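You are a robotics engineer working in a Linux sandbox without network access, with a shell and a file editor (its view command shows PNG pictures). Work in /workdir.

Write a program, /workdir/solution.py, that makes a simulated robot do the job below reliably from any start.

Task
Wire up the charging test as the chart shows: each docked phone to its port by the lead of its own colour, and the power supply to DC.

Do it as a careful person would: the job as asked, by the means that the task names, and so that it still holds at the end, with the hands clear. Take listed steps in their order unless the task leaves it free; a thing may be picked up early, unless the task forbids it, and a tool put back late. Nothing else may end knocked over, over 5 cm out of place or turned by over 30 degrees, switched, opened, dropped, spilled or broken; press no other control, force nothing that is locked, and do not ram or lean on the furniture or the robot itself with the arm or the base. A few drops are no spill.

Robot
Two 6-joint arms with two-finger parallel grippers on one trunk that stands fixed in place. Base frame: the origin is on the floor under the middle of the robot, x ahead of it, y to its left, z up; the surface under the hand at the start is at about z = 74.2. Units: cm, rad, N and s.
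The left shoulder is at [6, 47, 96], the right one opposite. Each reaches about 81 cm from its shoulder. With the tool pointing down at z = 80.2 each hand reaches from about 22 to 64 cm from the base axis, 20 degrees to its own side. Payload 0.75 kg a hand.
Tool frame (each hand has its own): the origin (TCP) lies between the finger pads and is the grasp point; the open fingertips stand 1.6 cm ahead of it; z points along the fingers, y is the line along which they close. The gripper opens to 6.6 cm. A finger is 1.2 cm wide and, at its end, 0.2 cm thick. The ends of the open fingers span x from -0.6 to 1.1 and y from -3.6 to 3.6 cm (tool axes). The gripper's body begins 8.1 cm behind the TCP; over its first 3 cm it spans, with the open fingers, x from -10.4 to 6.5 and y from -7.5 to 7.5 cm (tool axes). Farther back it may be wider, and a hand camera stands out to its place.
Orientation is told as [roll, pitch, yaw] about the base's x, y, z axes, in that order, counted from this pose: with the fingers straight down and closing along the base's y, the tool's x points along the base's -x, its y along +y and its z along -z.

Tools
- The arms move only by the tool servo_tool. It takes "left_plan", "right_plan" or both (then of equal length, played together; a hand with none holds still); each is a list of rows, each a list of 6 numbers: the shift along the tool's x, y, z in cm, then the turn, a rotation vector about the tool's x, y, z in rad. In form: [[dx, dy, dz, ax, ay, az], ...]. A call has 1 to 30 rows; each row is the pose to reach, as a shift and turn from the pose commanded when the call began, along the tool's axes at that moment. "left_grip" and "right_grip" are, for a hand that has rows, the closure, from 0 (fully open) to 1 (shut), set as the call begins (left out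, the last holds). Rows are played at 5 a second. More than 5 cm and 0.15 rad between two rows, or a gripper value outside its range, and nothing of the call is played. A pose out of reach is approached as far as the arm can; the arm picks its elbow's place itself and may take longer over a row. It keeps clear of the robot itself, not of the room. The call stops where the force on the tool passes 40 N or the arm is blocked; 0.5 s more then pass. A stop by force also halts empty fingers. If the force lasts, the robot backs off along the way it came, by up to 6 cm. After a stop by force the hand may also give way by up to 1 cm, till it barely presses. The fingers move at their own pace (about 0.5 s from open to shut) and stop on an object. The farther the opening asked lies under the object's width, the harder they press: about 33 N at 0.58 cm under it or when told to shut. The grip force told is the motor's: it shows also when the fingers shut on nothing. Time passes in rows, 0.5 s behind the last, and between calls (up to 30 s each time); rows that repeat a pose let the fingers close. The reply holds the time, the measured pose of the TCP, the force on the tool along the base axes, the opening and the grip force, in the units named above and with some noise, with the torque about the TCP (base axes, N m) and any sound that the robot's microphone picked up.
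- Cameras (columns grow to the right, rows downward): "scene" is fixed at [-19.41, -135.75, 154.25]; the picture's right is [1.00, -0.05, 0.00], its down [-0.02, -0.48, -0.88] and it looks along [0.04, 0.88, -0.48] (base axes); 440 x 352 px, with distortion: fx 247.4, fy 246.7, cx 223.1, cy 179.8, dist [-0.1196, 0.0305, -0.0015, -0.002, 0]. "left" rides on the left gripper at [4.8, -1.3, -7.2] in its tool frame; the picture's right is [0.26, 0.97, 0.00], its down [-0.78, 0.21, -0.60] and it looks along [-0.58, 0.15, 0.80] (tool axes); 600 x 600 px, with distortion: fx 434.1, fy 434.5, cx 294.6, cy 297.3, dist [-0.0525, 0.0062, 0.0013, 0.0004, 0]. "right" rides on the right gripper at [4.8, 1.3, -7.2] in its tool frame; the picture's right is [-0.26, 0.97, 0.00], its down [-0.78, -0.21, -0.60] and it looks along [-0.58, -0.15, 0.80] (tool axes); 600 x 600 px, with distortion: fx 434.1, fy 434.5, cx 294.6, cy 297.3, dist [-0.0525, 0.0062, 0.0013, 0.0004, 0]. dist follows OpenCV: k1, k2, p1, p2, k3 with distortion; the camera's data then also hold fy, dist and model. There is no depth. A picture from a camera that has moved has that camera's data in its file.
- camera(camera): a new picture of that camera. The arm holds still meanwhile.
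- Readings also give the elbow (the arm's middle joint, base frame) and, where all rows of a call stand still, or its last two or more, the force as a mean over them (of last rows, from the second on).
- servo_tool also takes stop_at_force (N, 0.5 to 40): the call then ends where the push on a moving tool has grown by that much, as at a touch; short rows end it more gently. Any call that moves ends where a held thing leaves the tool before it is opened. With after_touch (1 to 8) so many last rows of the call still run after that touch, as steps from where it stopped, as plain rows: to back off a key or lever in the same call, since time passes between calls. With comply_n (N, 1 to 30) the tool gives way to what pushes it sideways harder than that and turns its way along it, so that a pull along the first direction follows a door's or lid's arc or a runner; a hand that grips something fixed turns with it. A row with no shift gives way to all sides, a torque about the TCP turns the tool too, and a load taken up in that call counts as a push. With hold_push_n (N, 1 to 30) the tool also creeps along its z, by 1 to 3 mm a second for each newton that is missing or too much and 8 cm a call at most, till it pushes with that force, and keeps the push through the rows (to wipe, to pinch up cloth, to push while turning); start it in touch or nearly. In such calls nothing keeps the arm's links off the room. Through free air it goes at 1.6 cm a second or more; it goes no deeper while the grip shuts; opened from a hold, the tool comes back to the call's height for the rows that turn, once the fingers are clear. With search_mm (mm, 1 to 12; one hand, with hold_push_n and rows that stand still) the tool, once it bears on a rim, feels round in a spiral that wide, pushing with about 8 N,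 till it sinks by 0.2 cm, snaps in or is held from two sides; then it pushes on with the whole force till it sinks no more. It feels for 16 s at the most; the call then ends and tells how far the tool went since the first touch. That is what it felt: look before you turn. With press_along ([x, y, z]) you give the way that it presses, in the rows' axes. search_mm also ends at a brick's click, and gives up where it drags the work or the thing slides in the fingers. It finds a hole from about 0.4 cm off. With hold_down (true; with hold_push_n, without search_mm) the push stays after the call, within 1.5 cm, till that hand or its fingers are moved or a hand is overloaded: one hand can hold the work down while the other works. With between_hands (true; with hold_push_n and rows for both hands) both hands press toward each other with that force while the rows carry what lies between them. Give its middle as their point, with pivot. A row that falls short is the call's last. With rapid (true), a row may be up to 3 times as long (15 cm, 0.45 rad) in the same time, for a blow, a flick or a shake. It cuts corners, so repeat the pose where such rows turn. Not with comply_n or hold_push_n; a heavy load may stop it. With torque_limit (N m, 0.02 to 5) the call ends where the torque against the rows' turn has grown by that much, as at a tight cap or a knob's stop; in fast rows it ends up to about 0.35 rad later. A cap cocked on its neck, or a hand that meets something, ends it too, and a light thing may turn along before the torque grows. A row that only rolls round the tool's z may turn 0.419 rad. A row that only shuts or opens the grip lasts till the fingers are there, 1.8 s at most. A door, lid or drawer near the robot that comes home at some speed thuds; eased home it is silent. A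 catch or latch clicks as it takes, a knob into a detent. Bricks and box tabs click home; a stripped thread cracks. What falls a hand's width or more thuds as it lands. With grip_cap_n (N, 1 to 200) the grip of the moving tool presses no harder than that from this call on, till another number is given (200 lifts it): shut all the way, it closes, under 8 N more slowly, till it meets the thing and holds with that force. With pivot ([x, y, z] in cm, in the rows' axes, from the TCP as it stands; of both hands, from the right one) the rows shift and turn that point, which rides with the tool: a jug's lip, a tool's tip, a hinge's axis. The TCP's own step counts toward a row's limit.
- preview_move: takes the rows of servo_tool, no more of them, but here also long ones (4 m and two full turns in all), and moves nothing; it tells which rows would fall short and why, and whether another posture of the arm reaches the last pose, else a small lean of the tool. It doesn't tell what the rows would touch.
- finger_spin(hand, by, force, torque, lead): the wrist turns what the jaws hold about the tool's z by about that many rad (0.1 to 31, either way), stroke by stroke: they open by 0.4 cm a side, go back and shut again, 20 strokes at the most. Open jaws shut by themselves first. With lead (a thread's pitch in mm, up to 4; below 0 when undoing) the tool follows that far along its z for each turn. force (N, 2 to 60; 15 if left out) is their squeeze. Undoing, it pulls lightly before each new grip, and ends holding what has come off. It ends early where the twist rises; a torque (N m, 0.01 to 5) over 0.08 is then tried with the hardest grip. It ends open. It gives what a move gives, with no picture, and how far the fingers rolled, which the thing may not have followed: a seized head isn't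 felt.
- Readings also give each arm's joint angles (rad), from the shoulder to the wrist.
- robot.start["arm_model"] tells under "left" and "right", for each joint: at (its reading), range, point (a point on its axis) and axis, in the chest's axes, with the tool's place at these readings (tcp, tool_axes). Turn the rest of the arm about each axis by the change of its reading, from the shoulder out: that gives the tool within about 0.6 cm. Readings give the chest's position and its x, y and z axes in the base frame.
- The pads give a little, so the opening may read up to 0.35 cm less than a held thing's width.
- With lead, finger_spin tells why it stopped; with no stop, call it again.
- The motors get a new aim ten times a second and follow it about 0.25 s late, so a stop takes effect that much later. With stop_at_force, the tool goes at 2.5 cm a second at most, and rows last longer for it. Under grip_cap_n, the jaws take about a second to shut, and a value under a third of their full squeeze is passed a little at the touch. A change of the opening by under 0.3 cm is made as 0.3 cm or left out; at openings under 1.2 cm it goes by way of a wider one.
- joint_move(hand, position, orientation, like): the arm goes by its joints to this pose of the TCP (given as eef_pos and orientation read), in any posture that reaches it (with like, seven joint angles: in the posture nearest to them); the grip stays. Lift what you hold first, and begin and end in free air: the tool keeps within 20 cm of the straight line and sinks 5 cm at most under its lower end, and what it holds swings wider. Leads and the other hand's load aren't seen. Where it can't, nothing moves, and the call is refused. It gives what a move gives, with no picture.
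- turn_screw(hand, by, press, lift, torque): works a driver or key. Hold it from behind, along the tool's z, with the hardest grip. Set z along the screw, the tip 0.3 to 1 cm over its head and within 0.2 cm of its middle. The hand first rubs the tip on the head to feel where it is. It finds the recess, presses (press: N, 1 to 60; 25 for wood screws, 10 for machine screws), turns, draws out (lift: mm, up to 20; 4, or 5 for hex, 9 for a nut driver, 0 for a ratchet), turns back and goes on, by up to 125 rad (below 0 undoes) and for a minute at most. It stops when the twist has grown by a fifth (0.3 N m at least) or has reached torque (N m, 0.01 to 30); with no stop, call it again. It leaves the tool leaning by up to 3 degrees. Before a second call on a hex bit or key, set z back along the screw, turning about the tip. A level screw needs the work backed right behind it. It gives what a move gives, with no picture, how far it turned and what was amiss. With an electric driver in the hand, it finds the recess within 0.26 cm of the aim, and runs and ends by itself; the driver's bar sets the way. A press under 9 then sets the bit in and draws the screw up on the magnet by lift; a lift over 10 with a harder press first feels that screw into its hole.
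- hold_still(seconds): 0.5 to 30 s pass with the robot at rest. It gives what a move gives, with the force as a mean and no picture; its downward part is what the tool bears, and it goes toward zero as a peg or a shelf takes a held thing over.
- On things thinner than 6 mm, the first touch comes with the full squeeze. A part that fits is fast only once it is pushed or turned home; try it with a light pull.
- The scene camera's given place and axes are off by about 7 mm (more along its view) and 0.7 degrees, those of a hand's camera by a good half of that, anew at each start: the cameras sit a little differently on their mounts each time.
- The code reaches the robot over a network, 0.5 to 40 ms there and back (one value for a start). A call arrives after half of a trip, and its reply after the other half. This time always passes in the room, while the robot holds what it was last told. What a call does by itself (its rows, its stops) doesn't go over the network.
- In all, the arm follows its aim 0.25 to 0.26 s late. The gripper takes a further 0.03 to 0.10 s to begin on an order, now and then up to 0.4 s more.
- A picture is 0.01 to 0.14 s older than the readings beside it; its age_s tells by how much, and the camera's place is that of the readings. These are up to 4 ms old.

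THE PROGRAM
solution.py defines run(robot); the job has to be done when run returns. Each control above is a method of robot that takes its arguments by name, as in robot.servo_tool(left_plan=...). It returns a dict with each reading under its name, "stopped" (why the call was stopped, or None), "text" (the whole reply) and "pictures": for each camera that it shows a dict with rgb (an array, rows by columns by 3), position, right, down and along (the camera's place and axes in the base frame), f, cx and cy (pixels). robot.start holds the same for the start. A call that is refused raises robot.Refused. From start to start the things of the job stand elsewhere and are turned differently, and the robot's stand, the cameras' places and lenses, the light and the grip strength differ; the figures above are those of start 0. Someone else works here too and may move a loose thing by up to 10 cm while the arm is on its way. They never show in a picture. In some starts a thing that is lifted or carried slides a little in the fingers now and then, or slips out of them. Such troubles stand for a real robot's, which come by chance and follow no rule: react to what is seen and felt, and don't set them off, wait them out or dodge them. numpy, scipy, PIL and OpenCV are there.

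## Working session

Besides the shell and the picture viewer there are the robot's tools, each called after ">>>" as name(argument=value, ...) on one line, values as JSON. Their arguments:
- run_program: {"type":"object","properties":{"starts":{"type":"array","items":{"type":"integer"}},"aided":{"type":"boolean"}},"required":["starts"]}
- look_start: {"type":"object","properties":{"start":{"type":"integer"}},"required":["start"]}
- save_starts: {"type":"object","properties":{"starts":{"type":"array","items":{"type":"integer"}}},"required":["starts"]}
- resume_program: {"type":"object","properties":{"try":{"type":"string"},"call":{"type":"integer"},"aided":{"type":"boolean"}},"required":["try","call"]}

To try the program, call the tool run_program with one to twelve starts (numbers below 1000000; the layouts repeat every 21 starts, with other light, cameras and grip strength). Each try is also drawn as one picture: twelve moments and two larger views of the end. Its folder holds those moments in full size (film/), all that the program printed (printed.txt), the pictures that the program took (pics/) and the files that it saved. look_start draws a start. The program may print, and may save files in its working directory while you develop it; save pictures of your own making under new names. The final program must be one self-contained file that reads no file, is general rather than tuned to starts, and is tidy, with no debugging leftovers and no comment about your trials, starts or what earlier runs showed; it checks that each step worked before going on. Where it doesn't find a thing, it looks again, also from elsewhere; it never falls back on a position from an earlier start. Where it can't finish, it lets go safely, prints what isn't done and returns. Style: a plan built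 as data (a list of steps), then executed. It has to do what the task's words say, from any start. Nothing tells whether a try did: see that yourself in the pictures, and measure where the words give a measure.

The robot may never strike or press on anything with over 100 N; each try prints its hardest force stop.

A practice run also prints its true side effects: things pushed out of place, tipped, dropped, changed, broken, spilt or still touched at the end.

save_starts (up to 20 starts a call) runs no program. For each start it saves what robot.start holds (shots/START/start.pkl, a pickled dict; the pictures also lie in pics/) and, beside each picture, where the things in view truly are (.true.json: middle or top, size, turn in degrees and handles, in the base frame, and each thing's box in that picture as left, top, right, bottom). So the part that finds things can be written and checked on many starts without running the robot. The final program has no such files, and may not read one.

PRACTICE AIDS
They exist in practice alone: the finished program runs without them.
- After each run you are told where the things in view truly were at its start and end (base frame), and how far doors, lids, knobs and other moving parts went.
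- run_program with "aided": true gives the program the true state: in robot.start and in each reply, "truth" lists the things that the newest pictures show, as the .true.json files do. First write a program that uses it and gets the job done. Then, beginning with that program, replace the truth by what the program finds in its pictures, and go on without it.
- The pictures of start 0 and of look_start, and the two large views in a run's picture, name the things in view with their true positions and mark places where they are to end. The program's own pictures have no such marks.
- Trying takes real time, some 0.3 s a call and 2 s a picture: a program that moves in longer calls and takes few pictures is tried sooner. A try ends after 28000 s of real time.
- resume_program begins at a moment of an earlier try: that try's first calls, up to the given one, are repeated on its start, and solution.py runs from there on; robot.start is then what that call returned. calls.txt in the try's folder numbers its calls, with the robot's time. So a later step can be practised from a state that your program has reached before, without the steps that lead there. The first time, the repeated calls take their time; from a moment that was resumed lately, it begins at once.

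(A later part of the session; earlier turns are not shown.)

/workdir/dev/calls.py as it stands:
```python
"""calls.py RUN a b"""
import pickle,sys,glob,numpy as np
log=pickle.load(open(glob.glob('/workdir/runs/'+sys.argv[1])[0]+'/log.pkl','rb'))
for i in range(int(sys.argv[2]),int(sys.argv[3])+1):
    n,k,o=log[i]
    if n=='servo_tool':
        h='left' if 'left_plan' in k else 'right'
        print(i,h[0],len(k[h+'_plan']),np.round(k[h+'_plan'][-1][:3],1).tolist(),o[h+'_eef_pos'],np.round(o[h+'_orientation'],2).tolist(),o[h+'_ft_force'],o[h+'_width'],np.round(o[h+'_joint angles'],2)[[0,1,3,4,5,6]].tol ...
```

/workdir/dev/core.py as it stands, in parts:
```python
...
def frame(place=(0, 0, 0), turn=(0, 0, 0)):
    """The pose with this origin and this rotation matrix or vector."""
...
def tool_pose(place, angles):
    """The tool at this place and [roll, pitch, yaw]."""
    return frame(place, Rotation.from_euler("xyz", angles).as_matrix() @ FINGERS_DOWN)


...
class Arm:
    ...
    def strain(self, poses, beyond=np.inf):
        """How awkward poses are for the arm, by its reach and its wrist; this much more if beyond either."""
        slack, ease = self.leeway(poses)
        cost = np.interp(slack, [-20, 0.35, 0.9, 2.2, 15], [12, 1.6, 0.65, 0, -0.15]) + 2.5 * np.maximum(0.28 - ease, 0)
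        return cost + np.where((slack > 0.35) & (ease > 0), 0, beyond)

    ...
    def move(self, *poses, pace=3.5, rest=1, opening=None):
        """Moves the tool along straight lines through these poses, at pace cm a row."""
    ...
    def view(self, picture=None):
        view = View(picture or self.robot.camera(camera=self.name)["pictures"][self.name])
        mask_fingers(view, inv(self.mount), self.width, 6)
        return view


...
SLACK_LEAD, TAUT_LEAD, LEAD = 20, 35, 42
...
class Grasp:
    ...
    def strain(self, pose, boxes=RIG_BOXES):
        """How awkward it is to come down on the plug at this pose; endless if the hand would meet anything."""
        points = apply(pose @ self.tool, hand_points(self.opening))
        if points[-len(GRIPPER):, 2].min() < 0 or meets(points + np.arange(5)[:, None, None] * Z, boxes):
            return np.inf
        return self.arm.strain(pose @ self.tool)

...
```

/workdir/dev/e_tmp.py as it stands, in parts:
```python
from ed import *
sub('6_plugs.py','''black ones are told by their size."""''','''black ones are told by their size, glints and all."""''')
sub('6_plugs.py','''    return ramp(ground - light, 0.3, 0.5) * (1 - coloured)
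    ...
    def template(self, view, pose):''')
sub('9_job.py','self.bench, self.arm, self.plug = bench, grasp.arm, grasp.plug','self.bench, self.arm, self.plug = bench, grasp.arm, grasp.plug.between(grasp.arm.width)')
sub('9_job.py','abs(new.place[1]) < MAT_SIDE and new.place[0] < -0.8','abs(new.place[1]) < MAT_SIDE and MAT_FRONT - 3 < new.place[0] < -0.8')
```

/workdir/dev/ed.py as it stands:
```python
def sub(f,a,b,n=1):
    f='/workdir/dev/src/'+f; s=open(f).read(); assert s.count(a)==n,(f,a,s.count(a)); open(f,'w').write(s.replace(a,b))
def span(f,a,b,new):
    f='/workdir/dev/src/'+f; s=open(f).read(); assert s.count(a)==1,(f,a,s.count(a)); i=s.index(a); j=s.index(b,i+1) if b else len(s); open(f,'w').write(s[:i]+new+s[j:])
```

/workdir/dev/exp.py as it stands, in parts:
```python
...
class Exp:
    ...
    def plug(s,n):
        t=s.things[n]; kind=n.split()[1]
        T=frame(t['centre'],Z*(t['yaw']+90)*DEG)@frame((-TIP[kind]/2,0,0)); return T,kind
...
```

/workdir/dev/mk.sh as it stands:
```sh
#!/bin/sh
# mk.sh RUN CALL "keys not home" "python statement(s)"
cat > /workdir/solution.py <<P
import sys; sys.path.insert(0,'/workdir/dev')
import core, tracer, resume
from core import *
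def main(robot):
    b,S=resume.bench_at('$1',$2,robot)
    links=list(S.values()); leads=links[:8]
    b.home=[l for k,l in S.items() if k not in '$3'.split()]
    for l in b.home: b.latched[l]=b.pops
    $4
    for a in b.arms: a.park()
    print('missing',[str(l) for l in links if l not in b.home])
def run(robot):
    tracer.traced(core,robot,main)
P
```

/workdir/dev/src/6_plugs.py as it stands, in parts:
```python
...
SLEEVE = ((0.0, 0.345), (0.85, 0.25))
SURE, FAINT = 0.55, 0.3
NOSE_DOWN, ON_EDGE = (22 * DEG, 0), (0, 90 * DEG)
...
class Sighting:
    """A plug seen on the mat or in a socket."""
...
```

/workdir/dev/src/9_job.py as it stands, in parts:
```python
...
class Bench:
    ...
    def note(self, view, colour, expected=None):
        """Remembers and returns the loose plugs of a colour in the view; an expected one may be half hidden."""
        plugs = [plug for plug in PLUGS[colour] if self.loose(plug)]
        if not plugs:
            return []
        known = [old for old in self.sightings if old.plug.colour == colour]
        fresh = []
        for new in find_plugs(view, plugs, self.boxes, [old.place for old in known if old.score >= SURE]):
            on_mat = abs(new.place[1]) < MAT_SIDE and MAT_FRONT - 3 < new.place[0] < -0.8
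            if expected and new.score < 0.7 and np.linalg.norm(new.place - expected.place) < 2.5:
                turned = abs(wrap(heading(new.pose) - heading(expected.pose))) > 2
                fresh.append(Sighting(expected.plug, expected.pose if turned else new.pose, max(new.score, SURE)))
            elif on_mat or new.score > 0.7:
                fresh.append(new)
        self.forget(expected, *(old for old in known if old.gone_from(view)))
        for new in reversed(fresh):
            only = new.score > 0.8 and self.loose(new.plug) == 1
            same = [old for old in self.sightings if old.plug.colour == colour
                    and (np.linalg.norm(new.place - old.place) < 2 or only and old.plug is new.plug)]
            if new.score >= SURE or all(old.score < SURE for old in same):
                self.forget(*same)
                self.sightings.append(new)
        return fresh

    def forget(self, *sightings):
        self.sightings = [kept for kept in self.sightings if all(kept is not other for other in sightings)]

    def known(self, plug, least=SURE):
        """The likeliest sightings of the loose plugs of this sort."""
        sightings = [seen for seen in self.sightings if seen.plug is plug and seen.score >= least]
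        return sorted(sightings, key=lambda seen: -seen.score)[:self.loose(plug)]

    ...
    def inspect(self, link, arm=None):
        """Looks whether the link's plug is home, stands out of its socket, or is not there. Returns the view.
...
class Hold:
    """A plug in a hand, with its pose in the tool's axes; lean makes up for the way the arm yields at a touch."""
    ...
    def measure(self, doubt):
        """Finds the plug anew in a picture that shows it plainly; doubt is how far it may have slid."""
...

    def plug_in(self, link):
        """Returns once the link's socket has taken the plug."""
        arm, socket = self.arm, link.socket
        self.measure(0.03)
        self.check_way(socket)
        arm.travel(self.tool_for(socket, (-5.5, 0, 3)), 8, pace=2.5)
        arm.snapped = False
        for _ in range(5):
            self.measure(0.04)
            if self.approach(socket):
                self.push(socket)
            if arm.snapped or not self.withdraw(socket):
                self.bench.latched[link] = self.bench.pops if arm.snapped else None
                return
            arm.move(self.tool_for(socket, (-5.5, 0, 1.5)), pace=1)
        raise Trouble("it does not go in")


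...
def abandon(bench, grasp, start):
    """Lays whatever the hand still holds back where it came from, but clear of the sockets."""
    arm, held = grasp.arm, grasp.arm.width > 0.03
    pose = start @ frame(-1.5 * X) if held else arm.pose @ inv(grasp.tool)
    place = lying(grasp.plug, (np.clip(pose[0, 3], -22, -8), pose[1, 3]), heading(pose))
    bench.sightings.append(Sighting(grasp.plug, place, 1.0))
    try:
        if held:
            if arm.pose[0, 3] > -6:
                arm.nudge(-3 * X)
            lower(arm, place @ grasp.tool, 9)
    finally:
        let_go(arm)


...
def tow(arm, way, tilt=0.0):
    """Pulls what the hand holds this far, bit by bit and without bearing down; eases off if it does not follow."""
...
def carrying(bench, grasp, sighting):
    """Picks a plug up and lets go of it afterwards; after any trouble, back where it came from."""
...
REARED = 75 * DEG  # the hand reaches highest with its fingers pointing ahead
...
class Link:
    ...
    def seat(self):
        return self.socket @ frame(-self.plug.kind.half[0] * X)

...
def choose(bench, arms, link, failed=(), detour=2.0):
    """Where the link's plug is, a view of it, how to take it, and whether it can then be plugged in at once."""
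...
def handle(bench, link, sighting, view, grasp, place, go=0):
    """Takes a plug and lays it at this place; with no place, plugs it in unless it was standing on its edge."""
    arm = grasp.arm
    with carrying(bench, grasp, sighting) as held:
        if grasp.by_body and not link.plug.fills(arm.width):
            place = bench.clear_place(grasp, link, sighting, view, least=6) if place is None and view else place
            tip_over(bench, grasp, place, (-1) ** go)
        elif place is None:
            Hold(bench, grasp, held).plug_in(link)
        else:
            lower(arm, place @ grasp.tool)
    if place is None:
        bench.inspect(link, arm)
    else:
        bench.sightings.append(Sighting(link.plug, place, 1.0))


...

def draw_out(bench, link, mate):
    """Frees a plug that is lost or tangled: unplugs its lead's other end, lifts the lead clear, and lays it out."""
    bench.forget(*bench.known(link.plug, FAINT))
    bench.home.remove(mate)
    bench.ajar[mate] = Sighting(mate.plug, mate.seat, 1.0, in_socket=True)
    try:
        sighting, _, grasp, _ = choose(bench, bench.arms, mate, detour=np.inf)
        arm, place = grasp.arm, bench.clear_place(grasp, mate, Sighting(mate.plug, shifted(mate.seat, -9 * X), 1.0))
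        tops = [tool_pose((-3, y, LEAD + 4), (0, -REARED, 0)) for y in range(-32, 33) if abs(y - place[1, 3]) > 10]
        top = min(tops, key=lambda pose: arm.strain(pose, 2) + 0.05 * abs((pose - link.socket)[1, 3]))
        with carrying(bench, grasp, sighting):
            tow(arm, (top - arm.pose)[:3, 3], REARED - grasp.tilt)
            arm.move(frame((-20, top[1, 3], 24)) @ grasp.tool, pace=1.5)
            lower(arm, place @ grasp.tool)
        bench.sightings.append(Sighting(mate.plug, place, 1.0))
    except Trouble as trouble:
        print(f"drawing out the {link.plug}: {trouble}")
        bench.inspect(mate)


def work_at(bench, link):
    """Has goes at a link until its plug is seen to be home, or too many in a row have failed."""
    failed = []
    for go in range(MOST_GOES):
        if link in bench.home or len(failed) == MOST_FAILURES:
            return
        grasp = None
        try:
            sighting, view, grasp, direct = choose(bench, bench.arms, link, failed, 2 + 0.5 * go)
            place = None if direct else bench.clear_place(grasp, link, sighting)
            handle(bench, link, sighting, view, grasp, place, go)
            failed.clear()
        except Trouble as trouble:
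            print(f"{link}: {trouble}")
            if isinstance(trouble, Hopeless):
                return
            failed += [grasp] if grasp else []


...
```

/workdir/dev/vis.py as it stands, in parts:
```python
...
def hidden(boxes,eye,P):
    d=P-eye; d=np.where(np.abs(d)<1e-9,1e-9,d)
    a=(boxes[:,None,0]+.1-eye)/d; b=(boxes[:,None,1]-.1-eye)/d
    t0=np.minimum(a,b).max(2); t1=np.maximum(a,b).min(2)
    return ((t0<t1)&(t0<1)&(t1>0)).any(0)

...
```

View /workdir/dev/z.png

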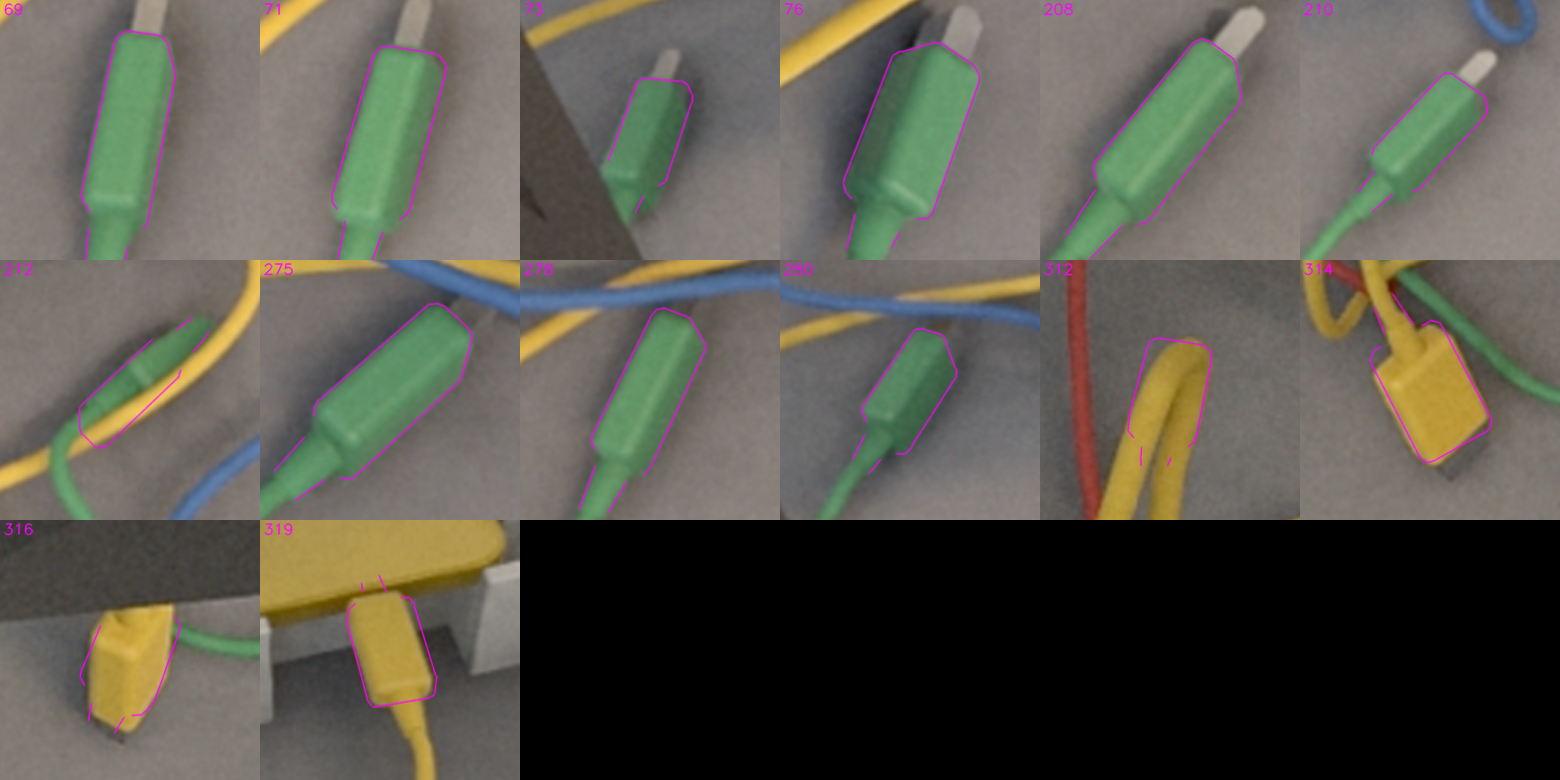

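```bash
cd /workdir/dev; cat > e.py <<'E'
from ed import *
span('9_job.py','def draw_out(','def work_at(','''def draw_out(bench, link, mate):
    """Frees a plug that is lost or tangled: unplugs its lead's other end, lifts the lead clear, and lays it out."""
    bench.forget(*bench.known(link.plug, FAINT))
    bench.home.remove(mate)
    bench.ajar[mate] = Sighting(mate.plug, mate.seat, CERTAIN, in_socket=True)
    try:
        sighting, _, grasp, _ = choose(bench, bench.arms, mate, detour=np.inf)
        arm, sides = grasp.arm, [y for y in range(-34, 35) if abs(y) > 15 and abs(y - mate.seat[1, 3]) > 8]
        tops = [tool_pose((-9, y, LEAD + 4), (0, -REARED, 0)) for y in sides]
        top = min(tops, key=lambda pose: arm.strain(pose, 2) + 0.05 * abs((pose - link.socket)[1, 3]))
        with carrying(bench, grasp, sighting) as held:
            tow(arm, (top - arm.pose)[:3, 3], REARED - grasp.tilt)
            arm.move(frame((-22, top[1, 3], 26)) @ grasp.tool, pace=1.5)
            Hold(bench, grasp, held).plug_in(mate, sighting)
    except Trouble as trouble:
        print(f"drawing out the {link.plug}: {trouble}")
    bench.inspect(mate)


''')
sub('9_job.py','''    def plug_in(self, link):
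        """Returns once the link's socket has taken the plug."""
        arm, socket = self.arm, link.socket
        self.measure(0.03)
''','''    def plug_in(self, link, sighting):
        """Returns once the link's socket has taken the plug. One that had to be pulled out may have slid far."""
        arm, socket = self.arm, link.socket
        self.measure(0.3 if sighting.in_socket else 0.03)
''')
sub('9_job.py','Hold(bench, grasp, held).plug_in(link)','Hold(bench, grasp, held).plug_in(link, sighting)')
sub('9_job.py',', place, 1.0))',', place, CERTAIN))',2)
sub('6_plugs.py','SURE, FAINT = 0.55, 0.3','CERTAIN, SURE, FAINT = 1.1, 0.55, 0.3')
sub('9_job.py','''        """Remembers and returns the loose plugs of a colour in the view; an expected one may be half hidden."""
''','''        """Remembers and returns the loose plugs of a colour in the view.

        An expected one may be half hidden, and a wide one that has rolled onto its edge looks like a slim one.
        """
''')
sub('9_job.py','''            if expected and new.score < 0.7 and np.linalg.norm(new.place - expected.place) < 2.5:
''','''            in_place = expected and np.linalg.norm(new.place - expected.place) < 2.5
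            if in_place and (new.score < 0.7 or expected.score == CERTAIN and new.plug is not expected.plug):
''')
E
python3 e.py; sh build.sh; sh mk.sh 037_start79 555 "gs DC ly" "core.draw_out(b,S['gs'],S['gw']); core.work_at(b,S['gw']); core.work_at(b,S['gs']); core.review(b,leads)"
```

```text
(no output)
```

>>> resume_program(try="037_start79", call=555)

```text
start 79: the program ran to its end; ended at 3719 s after 2425 calls; force stops 0; side effects: none; picture: runs/045_start79/film.png
truly, at the start (base frame, cm): red lead middle [34.6, -12.9, 74.4]; red slim plug middle [42.7, -4.3, 74.6], turned -66.0 degrees; red wide plug middle [46.6, -12.4, 74.6], turned -65.0 degrees; green lead middle [25.9, 25.1, 74.3]; green slim plug middle [37.7, 24.5, 74.6], turned -115.0 degrees; green wide plug middle [34.0, 16.3, 74.6], turned -115.0 degrees; yellow lead middle [32.6, 21.5, 74.8]; yellow slim plug middle [44.2, 24.4, 74.6], turned -99.0 degrees; yellow wide plug middle [42.9, 15.5, 74.6], turned -99.0 degrees; blue lead middle [35.7, -14.4, 74.5]; blue slim plug middle [45.8, -8.0, 74.6], turned -79.0 degrees; blue wide plug middle [47.4, -16.8, 74.6], turned -79.0 degrees; black lead middle [26.7, -22.2, 74.2]; black round plug middle [36.8, -15.3, 74.8], turned -75.0 degrees; black round plug middle [38.2, -24.2, 74.7], turned -78.0 degrees; docked phone middle [57.2, 16.5, 77.6], turned -87.0 degrees
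truly, at the end (base frame, cm): red lead middle [38.9, 15.5, 75.6]; red slim plug middle [48.6, 25.0, 77.6], turned -85.0 degrees; red wide plug middle [49.7, 5.2, 77.4], turned -91.0 degrees; green lead middle [42.5, 3.2, 76.3]; green slim plug middle [48.8, 15.8, 78.5], turned -76.0 degrees; yellow lead middle [40.1, 1.2, 77.3]; yellow wide plug middle [49.5, 8.5, 77.4], turned 96.0 degrees; blue lead middle [37.2, -0.1, 76.0]; blue wide plug middle [50.0, 1.6, 77.4], turned -88.0 degrees; black lead middle [27.4, -26.1, 74.3]; black round plug middle [37.7, -27.0, 74.7], turned -117.0 degrees; black round plug middle [37.4, -34.3, 74.7], turned -116.0 degrees; short parts rest middle [38.1, 50.5, 74.8], turned -87.0 degrees; freshly glued phone middle [49.4, -60.6, 76.1], turned -87.0 degrees; docked phone middle [56.7, 25.5, 77.6], turned -87.0 degrees; stripped phone frame middle [42.3, 73.3, 76.6], turned -87.0 degrees
59 drawing out the green slim plug: it is held fast
115 green slim plug into the green phone: no hand can get at it
164 green slim plug into the green phone: it is nowhere to be seen
203 drawing out the green slim plug: it is held fast
258 green slim plug into the green phone: no hand can get at it
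280 green slim plug into the green phone: no hand can get at it
322 drawing out the green slim plug: it is held fast
411 green wide plug into port 4: it is nowhere to be seen
552 green slim plug into the green phone: the fingers did not close on it
663 green wide plug into port 4: the fingers did not close on it
694 green wide plug into port 4: it is nowhere to be seen
805 blue slim plug into the blue phone: it does not go in
909 blue slim plug into the blue phone: it does not go in
1014 blue slim plug into the blue phone: it does not go in
1120 blue slim plug into the blue phone: it does not go in
1348 blue slim plug into the blue phone: it does not go in
1452 blue slim plug into the blue phone: it does not go in
1469 blue slim plug into the blue phone: the fingers did not close on it
1481 blue slim plug into the blue phone: it did not lie flat
1538 green slim plug into the green phone: the left arm was stopped on its way
1568 green slim plug into the green phone: it did not lie flat
1580 green slim plug into the green phone: the fingers did not close on it
1679 green wide plug into port 4: the fingers did not close on it
1878 blue slim plug into the blue phone: it does not go in
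1975 blue slim plug into the blue phone: it does not go in
2077 blue slim plug into the blue phone: it does not go in
2174 blue slim plug into the blue phone: it does not go in
2284 blue slim plug into the blue phone: the fingers did not close on it
2311 blue slim plug into the blue phone: the fingers did not close on it
2334 blue slim plug into the blue phone: the fingers did not close on it
2400 blue slim plug into the blue phone: it is nowhere to be seen
missing ['yellow slim plug into the yellow phone', 'blue slim plug into the blue phone', 'black round plug into port DC', 'black round plug into the supply']
```

```bash
cd /workdir/dev; sh sm.sh 045 | cut -c1-420 | head -16; python3 calls.py 045_start79 44 59 | cut -c1-120 | sed 's/  */ /g';  RAW=1 python3 show.py 045_start79 4 400 22 61-67 111-115 710-716 805-808
```

```text
## 045_start79 2424 calls
19 gre.wide: <DRAW> [r30 -1,-4,0] <pop@35> <U23> ABANDON>-8,-4,0 !!59:it is held fast
65 gre.wide: [r30 drag4 -8,-3,25] P15
106 gre.slim: !!115:no hand can get at it
128 gre.slim: !!164:it is nowhere to be seen
164 gre.wide: <DRAW> [r30 -1,-4,0] <pop@179> <U23> ABANDON>-8,-4,0 !!203:it is held fast
209 gre.wide: [r30 g drag4 -7,-3,10] P17
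253 gre.slim: !!258:no hand can get at it ?blu.w0.23@268 ?blu.s0.44@271 ?blu.s1.56@273 ?blu.s0.50@275 ?blu.s1.29@277
277 gre.slim: !!280:no hand can get at it
280 gre.wide: <DRAW> [r30 -1,-4,0] <pop@296> <U19> ABANDON>-8,-4,0 !!322:it is held fast
328 gre.wide: [r10 cord-2 drag7 -9,-3,48]>-14,-11,72 [r30 -14,-9,90]>-15,-3,93 [r30 -14,-3,73]>-14,3,57 !!411:it is nowhere to be seen
411 gre.slim: [r10 cord-4 drag2 -6,3,46]>-12,-6,112 [l12 g -11,-2,38]>-10,14,69 [l30 -10,13,60]>-9,19,59 [l30 -10,14,56]>-10,28,78 [l30 -11,26,61]>-9,32,52 [l30 -10,30,61]>-9,36,68 [l30 g -10,32,49]>-9,25,10 [l10 g -12,-3,150] !!552:the fingers did not close on it [l10 s0.9 g -12,-3,150]>-9,12,-101 [l30 -10,25,60]>-11,15,31
597 gre.wide: [l22 g drag3 -10,9,-131]>-17,5,-88 [l30 -16,5,-75] !!663:the fingers did not close on it !!694:it is nowhere to be seen
694 blu.slim: [r30 -2,-23,-11] <U27> a! <pop@731> pFAIL a! pFAIL pFAIL ABANDON>-8,-23,-11 !!805:it does not go in [r30 s0.2 -8,-23,-22] pFAIL pFAIL pFAIL pFAIL pFAIL ABANDON>-10,-22,-22 !!909:it does not go in [r30 -9,-22,-25] pFAIL pFAIL pFAIL pFAIL pFAIL ABANDON>-11,-22,-25 !!1014:it does not go in [r30 s-0.2 -11,-22,-29] pFAIL pFAIL pFAIL pFAIL pFAIL ABANDON>-13,-21,-29 !!1120:it does not go in
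1120 blu.wide: <DRAW> [l30 -1,0,0] <pop@1134> <U17> P15-1
1188 blu.slim: [r10 cord-4 drag8 -12,8,-31]>-22,0,54 [r30 g -19,6,117] pFAIL pFAIL pFAIL pFAIL pFAIL ABANDON>-19,5,117 !!1348:it does not go in [r30 s0.2 -18,5,133] pFAIL pFAIL pFAIL pFAIL pFAIL ABANDON>-17,4,133 !!1452:it does not go in [r30 -18,4,121] <SHORT@1457> <SHORT@1459> <SHORT@1460> <SHORT@1461> <SHORT@1462> <SHORT@1463> <SHORT@1464> <SHORT@1465> <SHORT@1466> !!1469:the fingers did not close on it [r30 s-0.2
44 r 2 [-1.0, -0.6, -1.3] [45.26, -5.84, 93.1] [-0.09, -0.75, 0.17] [6.6, 6.9, -8.0] 1.61 
45 r 2 [-1.0, -0.6, -1.3] [45.09, -6.06, 96.13] [-0.08, -0.8, 0.17] [3.9, 4.9, -2.0] 1.58 
46 r 2 [-1.1, -0.6, -1.3] [45.0, -6.8, 97.62] [-0.1, -0.83, 0.18] [3.1, 5.5, -1.5] 1.58 
47 r 2 [-1.1, -0.6, -1.2] [44.95, -7.33, 99.07] [-0.1, -0.87, 0.18] [4.2, 5.0, -2.9] 1.58 
48 r 2 [-1.1, -0.6, -1.2] [44.85, -7.77, 100.61] [-0.1, -0.9, 0.18] [3.6, 5.0, -4.3] 1.58 
49 r 2 [-1.2, -0.6, -1.1] [44.57, -8.19, 102.2] [-0.11, -0.92, 0.18] [3.8, 5.2, -4.2] 1.58 
50 r 2 [-1.2, -0.6, -1.1] [44.42, -8.62, 103.3] [-0.12, -0.95, 0.19] [5.9, 7.0, -6.9] 1.61 
51 r 2 [-1.3, -0.6, -1.1] [44.18, -9.02, 104.62] [-0.14, -0.98, 0.22] [5.5, 6.6, -8.2] 1.58 
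52 r 2 [-1.3, -0.6, -1.0] [43.73, -9.21, 106.02] [-0.14, -1.01, 0.22] [4.1, 7.5, -8.4] 1.58 
53 r 2 [-1.3, -0.6, -1.0] [43.77, -9.58, 106.91] [-0.16, -1.03, 0.24] [5.7, 11.9, -10.8] 1.58 
54 r 2 [-1.4, -0.6, -0.9] [43.87, -9.78, 107.19] [-0.22, -1.04, 0.29] [8.2, 15.8, -11.7] 1.58 
55 r 4 [4.3, 1.4, 2.4] [43.65, -9.64, 106.84] [-0.2, -1.04, 0.27] [-0.6, 0.1, -3.5] 1.58 
56 r 15 [24.5, 11.1, 13.5] [42.75, -1.73, 78.84] [-0.04, -0.54, 0.15] [-1.6, -2.1, 2.6] 1.58 
57 r 5 [1.4, -0.1, 2.3] [43.27, -1.57, 76.97] [-0.03, -0.56, 0.15] [0.8, -0.2, 9.2] 1.58 
58 r 4 [0.0, 0.0, 0.0] [43.07, -1.77, 76.23] [-0.03, -0.56, 0.15] [2.3, 1.7, 3.4] 2.4 
59 r 9 [-3.1, 0.1, -8.4] [41.23, -1.96, 83.26] [-0.05, -0.55, 0.16] [2.5, 4.2, -2.0] 2.4 
[61, 63, 65, 67, 111, 113, 115, 715, 807]
```

View /workdir/dev/z.png

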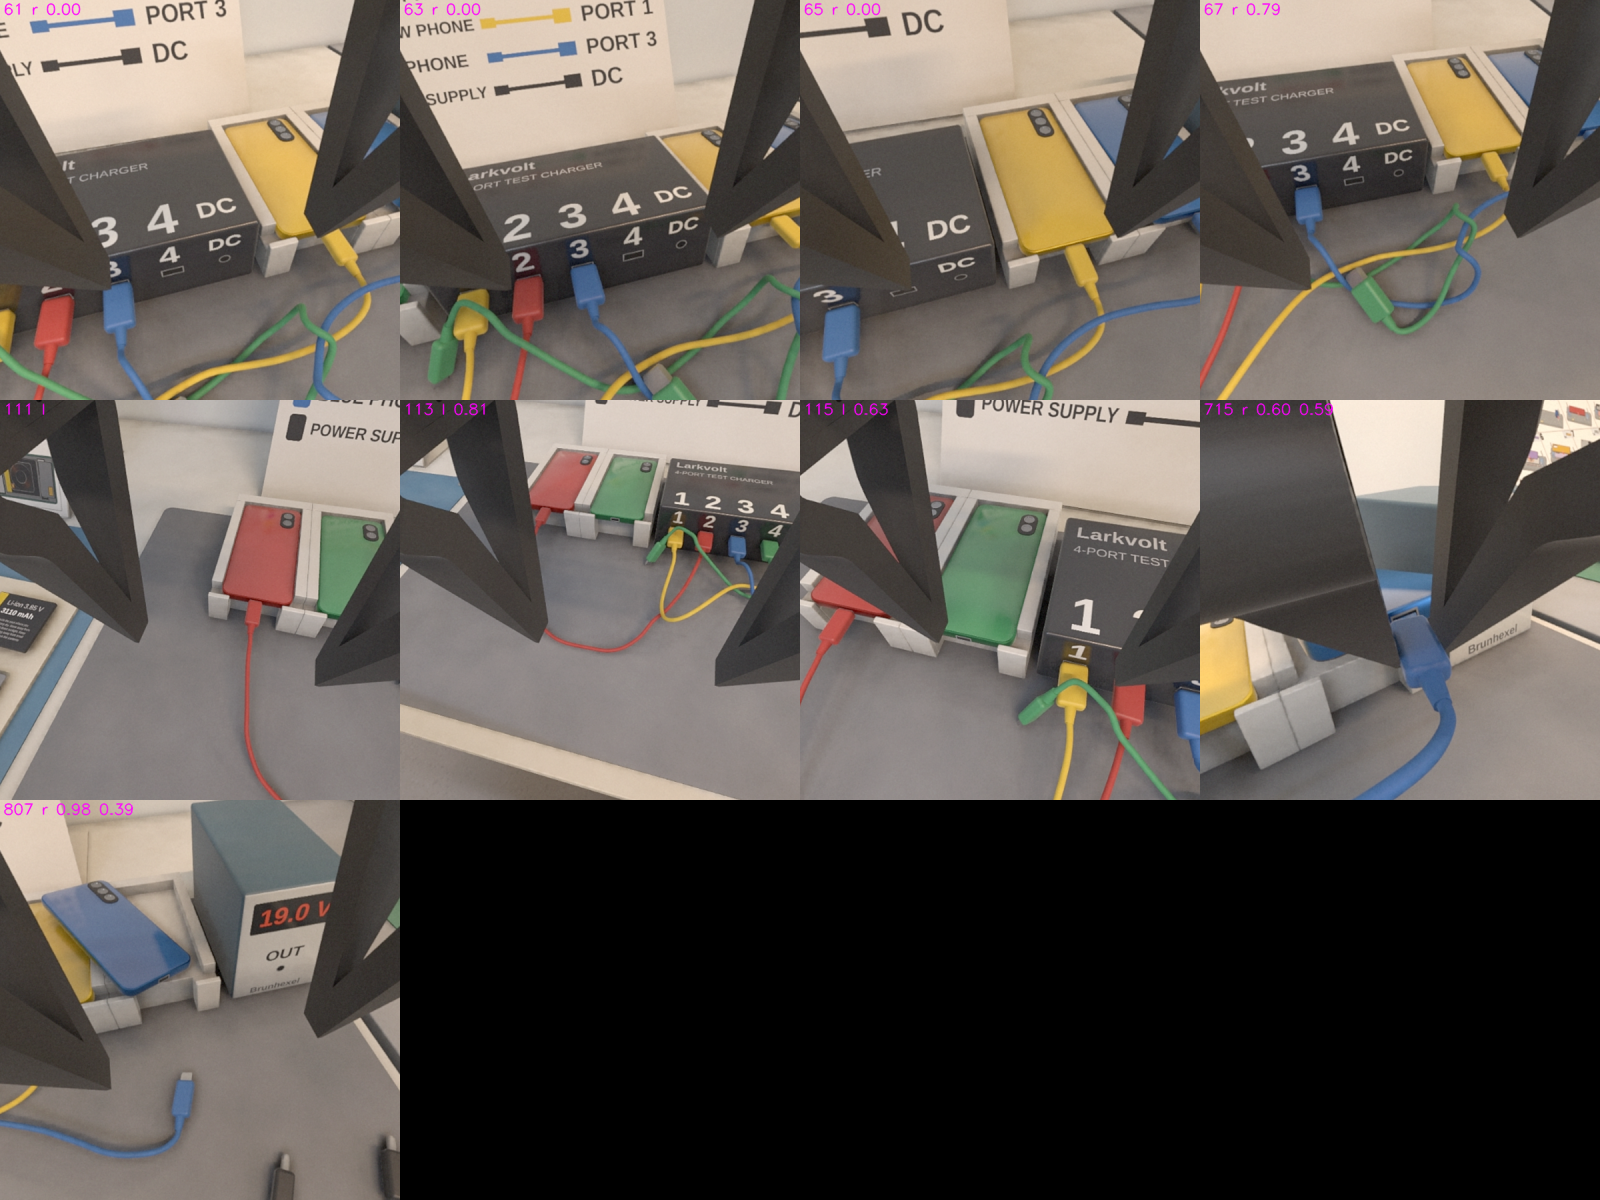

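```bash
cd /workdir/dev; cat t33.py; python3 t33.py '03[67]_*' | cut -c1-170 | head -40
```

```text
import pickle,glob,re,numpy as np
np.set_printoptions(precision=1,suppress=True,linewidth=200)
import sys
for d in sorted(glob.glob('/workdir/runs/'+sys.argv[1])):
    try: L=open(d+'/out.txt').read().split('\n'); log=pickle.load(open(d+'/log.pkl','rb'))
    except Exception: continue
    for l in L:
        m=re.match(r'\s*(\d+)\s+pick (\w+) tilt (\d+).*drag ([\d.]+)',l)
        if m and float(m[4])>0:
            i,h=int(m[1]),m[2]
            j=next((j for j in range(i,min(i+20,len(log))) if log[j][1].get(h+'_grip')==1),None)
            if j is None: continue
            z0=log[j][2][h+'_eef_pos'][2]
            print(d[-11:],j,h[0],'t'+m[3],m[4],' | '.join('%.0f/%.0f %+.1f%s'%(np.hypot(*log[k][2][h+'_ft_force'][:2]),log[k][2][h+'_ft_force'][2],log[k][2][h+'_eef_pos'][2]-z0,'P' if 'pop' in str(log[k][2].get('heard')) else '') for k in range(j,j+int(float(m[4])/1.8)+6) if h+'_ft_force' in log[k][2]))
036_start56 45 l t0 4.4 8/17 +0.0 | 21/22 +0.0 | 3/4 +0.1 | 1/1 +0.1 | 1/-2 +7.2 | 4/-1 +12.9 | 2/-2 +17.5
036_start56 58 l t0 4.0 7/12 +0.0 | 20/18 -0.0 | 3/2 +0.0 | 4/2 +0.2 | 1/-3 +5.8 | 2/2 +2.3 | 1/3 +0.0 | 3/12 +0.0
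037_start65 187 l t10 8.7 0/5 +0.0 | 5/2 +0.0 | 5/-2 -0.0 | 4/-2 -0.0 | 5/-3 +0.0 | 5/-2 +0.0 | 3/-2 +0.1 | 3/-3 +0.2 | 0/-3 +7.3 | 1/1 +2.2
037_start67 175 l t10 6.7 0/8 +0.0 | 3/3 +0.0 | 1/-0 +0.0 | 4/-2 -0.0 | 3/-3 +0.1 | 3/-2 +0.2 | 5/-2 +0.2 | 1/-4 +6.1 | 1/2 +2.0
037_start67 397 r t30 4.3 2/2 +0.0 | 0/0 +0.0 | 1/0 +0.0 | 0/0 +0.0 | 2/-3 +0.0 | 4/-2 +0.1 | 2/-3 +0.2 | 3/-4 +0.3
037_start68 285 l t22 4.1 2/1 +0.0 | 2/0 +0.0 | 2/2 -0.0 | 2/2 -0.0 | 3/-0 +0.0 | 5/-1 +0.0 | 4/-1 +0.0 | 5/-3 +0.1
037_start70 111 l t0 6.3 0/3 +0.0 | 1/0 +0.0 | 2/-3 +0.0 | 5/-2 +0.0 | 5/-2 +0.0 | 4/-3 +0.0 | 4/-3 +0.1 | 0/-4 +7.1 | 2/1 +1.7
037_start70 391 l t10 9.8 1/9 +0.0 | 3/-0 -0.0 | 5/-3 +0.0 | 4/-2 -0.0 | 4/-2 -0.0 | 4/-1 -0.0 | 3/-2 +0.0 | 3/-3 +0.0 | 0/-4 +8.8 | 1/2 +2.3 | 1/2 +0.7
037_start71 234 r t0 8.2 5/2 +0.0 | 5/0 -0.0 | 4/1 -0.0 | 2/-0 -0.0 | 1/-0 -0.0 | 7/-0 +0.2 | 3/0 +0.6 | 9/1 +0.8 | 7/1 +0.8 | 6/-2 +6.1
037_start74 166 l t30 4.1 5/12 +0.0 | 3/-2 +0.0 | 3/-3 +0.0 | 3/-4 +0.1 | 1/-3 +0.1 | 2/-2 +5.0 | 6/1 +6.1
037_start74 298 l t10 9.5 6/10 +0.0 | 1/-0 +0.0 | 4/2 +0.4 | 4/1 +0.5 | 5/1 +0.4 | 5/0 +0.5 | 6/2 +0.5 | 4/0 +0.5 | 4/-3 +7.9 | 7/4 +2.1 | 12/8 +0.1
037_start74 369 l t30 3.0 9/3 +0.0 | 3/6 +0.0 | 4/-3 +0.0 | 3/-4 +0.1P | 3/-2 +0.1 | 1/-3 +4.8
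037_start75 256 r t10 2.4 3/5 +0.0 | 1/2 +0.0 | 9/2 +0.0 | 7/0 +0.0 | 5/-0 +0.0 | 8/-0 +0.0 | 7/-2 +0.0
037_start75 279 l t22 4.1 2/6 +0.0 | 1/4 +0.0 | 2/1 +0.0 | 5/-0 +0.0 | 6/-1 +0.0 | 5/-2 +0.0 | 4/-3 +0.0 | 1/-4 +4.7
037_start75 613 r t30 4.3 2/8 +0.0 | 3/0 +0.1 | 2/-2 +0.1 | 4/-3 +0.1 | 4/-2 +0.1 | 3/-2 +0.2 | 2/-3 +5.2
037_start77 365 l t10 6.7 10/9 +0.0 | 2/4 +0.0 | 1/2 +0.0 | 3/1 +0.0 | 3/0 +0.0 | 8/-0 -0.0 | 7/-0 -0.0 | 6/-2 -0.0 | 6/-2 +0.0
037_start77 389 r t10 6.7 8/11 +0.0 | 3/6 +0.0 | 4/2 +0.1 | 6/0 +0.1 | 3/1 +0.1 | 3/0 +0.2 | 2/-2 +0.2 | 3/-1 +0.3 | 6/-0 +0.7
037_start77 741 l t0 9.2 3/9 +0.0 | 5/1 +0.1 | 4/-0 +0.1 | 5/-2 +0.0 | 4/-2 +0.0 | 4/-3 +0.1 | 2/-3 +0.2 | 4/-2 +0.4 | 2/-3 +0.4 | 1/-3 +7.9 | 1/2 +1.8
037_start77 884 l t0 7.1 1/10 +0.0 | 4/-1 -0.0 | 6/-1 -0.0 | 5/-2 +0.0 | 4/-1 +0.0 | 3/-2 +0.0 | 0/-3 +6.2 | 2/2 +1.8 | 1/1 +0.1
037_start78 274 l t10 9.1 3/2 +0.0 | 5/1 +0.0 | 4/-1 -0.0 | 11/1 -0.0 | 9/1 +0.0 | 9/1 -0.0 | 8/0 +0.0 | 14/-2 +0.3 | 22/-2 +0.9 | 8/-6 +6.5P | 5/1 +2.7
037_start78 296 l t10 6.9 2/3 +0.0 | 2/1 -0.0 | 3/-0 -0.0 | 5/0 -0.0 | 5/1 -0.0 | 6/-1 -0.0 | 4/-3 -0.1 | 1/-3 +6.9 | 0/2 +2.6
037_start78 316 l t30 4.1 3/2 +0.0 | 3/0 -0.0 | 0/0 -0.0 | 1/-2 -0.0 | 3/-3 +0.1 | 4/-4 +0.2 | 3/-4 +0.2 | 3/-3 +5.1
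037_start78 479 r t32 11.8 2/3 +0.0 | 5/2 +0.1 | 9/-2 +6.6 | 8/-0 +12.4 | 9/-1 +15.8 | 6/1 +4.1 | 5/3 +1.2 | 7/1 +1.0 | 4/1 +0.2 | 8/4 -0.0
037_start78 491 r t32 11.1 3/3 +0.0 | 5/2 -0.0 | 7/2 -0.0 | 11/-0 +0.0 | 10/0 +0.0 | 10/-0 +0.0 | 9/-1 +0.0 | 9/-1 +0.0 | 10/-1 +0.0 | 10/-2 +0.1 | 14/-2 +0.3 | 0/-3 +8.1
037_start78 1248 r t0 2.0 0/1 +0.0 | 1/2 -0.0 | 1/-3 +7.3 | 1/-3 +23.5 | 0/-3 +23.5 | 0/-3 +23.6
037_start79 99 l t0 6.4 0/2 +0.0 | 2/-1 -0.0 | 5/0 -0.0 | 4/-1 +0.0 | 4/-2 +0.0 | 4/-2 +0.1 | 0/-4 +9.6 | 0/2 +2.1 | 3/21 -0.1
037_start79 118 l t0 6.7 2/7 +0.0 | 1/10 -0.0 | 0/-3 +7.8 | 0/-1 +11.7 | 0/3 +5.6 | 1/3 +2.8
037_start79 129 l t30 4.6 1/4 +0.0 | 3/-0 +0.0 | 4/-1 -0.1 | 3/-3 -0.0 | 2/-3 +0.2 | 1/-3 +5.0 | 3/1 +5.4
037_start79 223 l t0 2.0 3/12 +0.0 | 3/1 +0.1 | 2/-3 +0.1 | 3/-2 +0.3 | 3/-2 +0.4 | 1/-3 +10.5 | 0/3 +2.3
037_start79 241 l t10 7.1 3/10 +0.0 | 3/8 +0.0 | 1/-3 +7.9 | 1/-1 +24.3 | 1/-2 +24.3 | 1/-2 +24.3 | 5/-1 +17.3
037_start79 354 l t30 4.1 2/1 +0.0 | 1/0 +0.0 | 1/-1 +0.0 | 3/0 +0.0 | 6/1 +0.2 | 8/1 +0.4 | 13/-8 +3.9 | 6/1 +2.7P
037_start79 407 l t30 4.6 2/2 +0.0 | 1/4 +0.0 | 2/3 +0.0 | 3/1 -0.0 | 2/0 -0.0 | 6/-1 -0.0 | 5/-1 -0.0 | 4/-3 -0.0
037_start79 507 r t30 3.0 5/5 +0.0 | 3/2 +0.0 | 0/2 +0.0 | 4/-1 +0.0 | 26/-11 +0.0 | 5/-2 +0.1P | 1/-2 +4.6
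```

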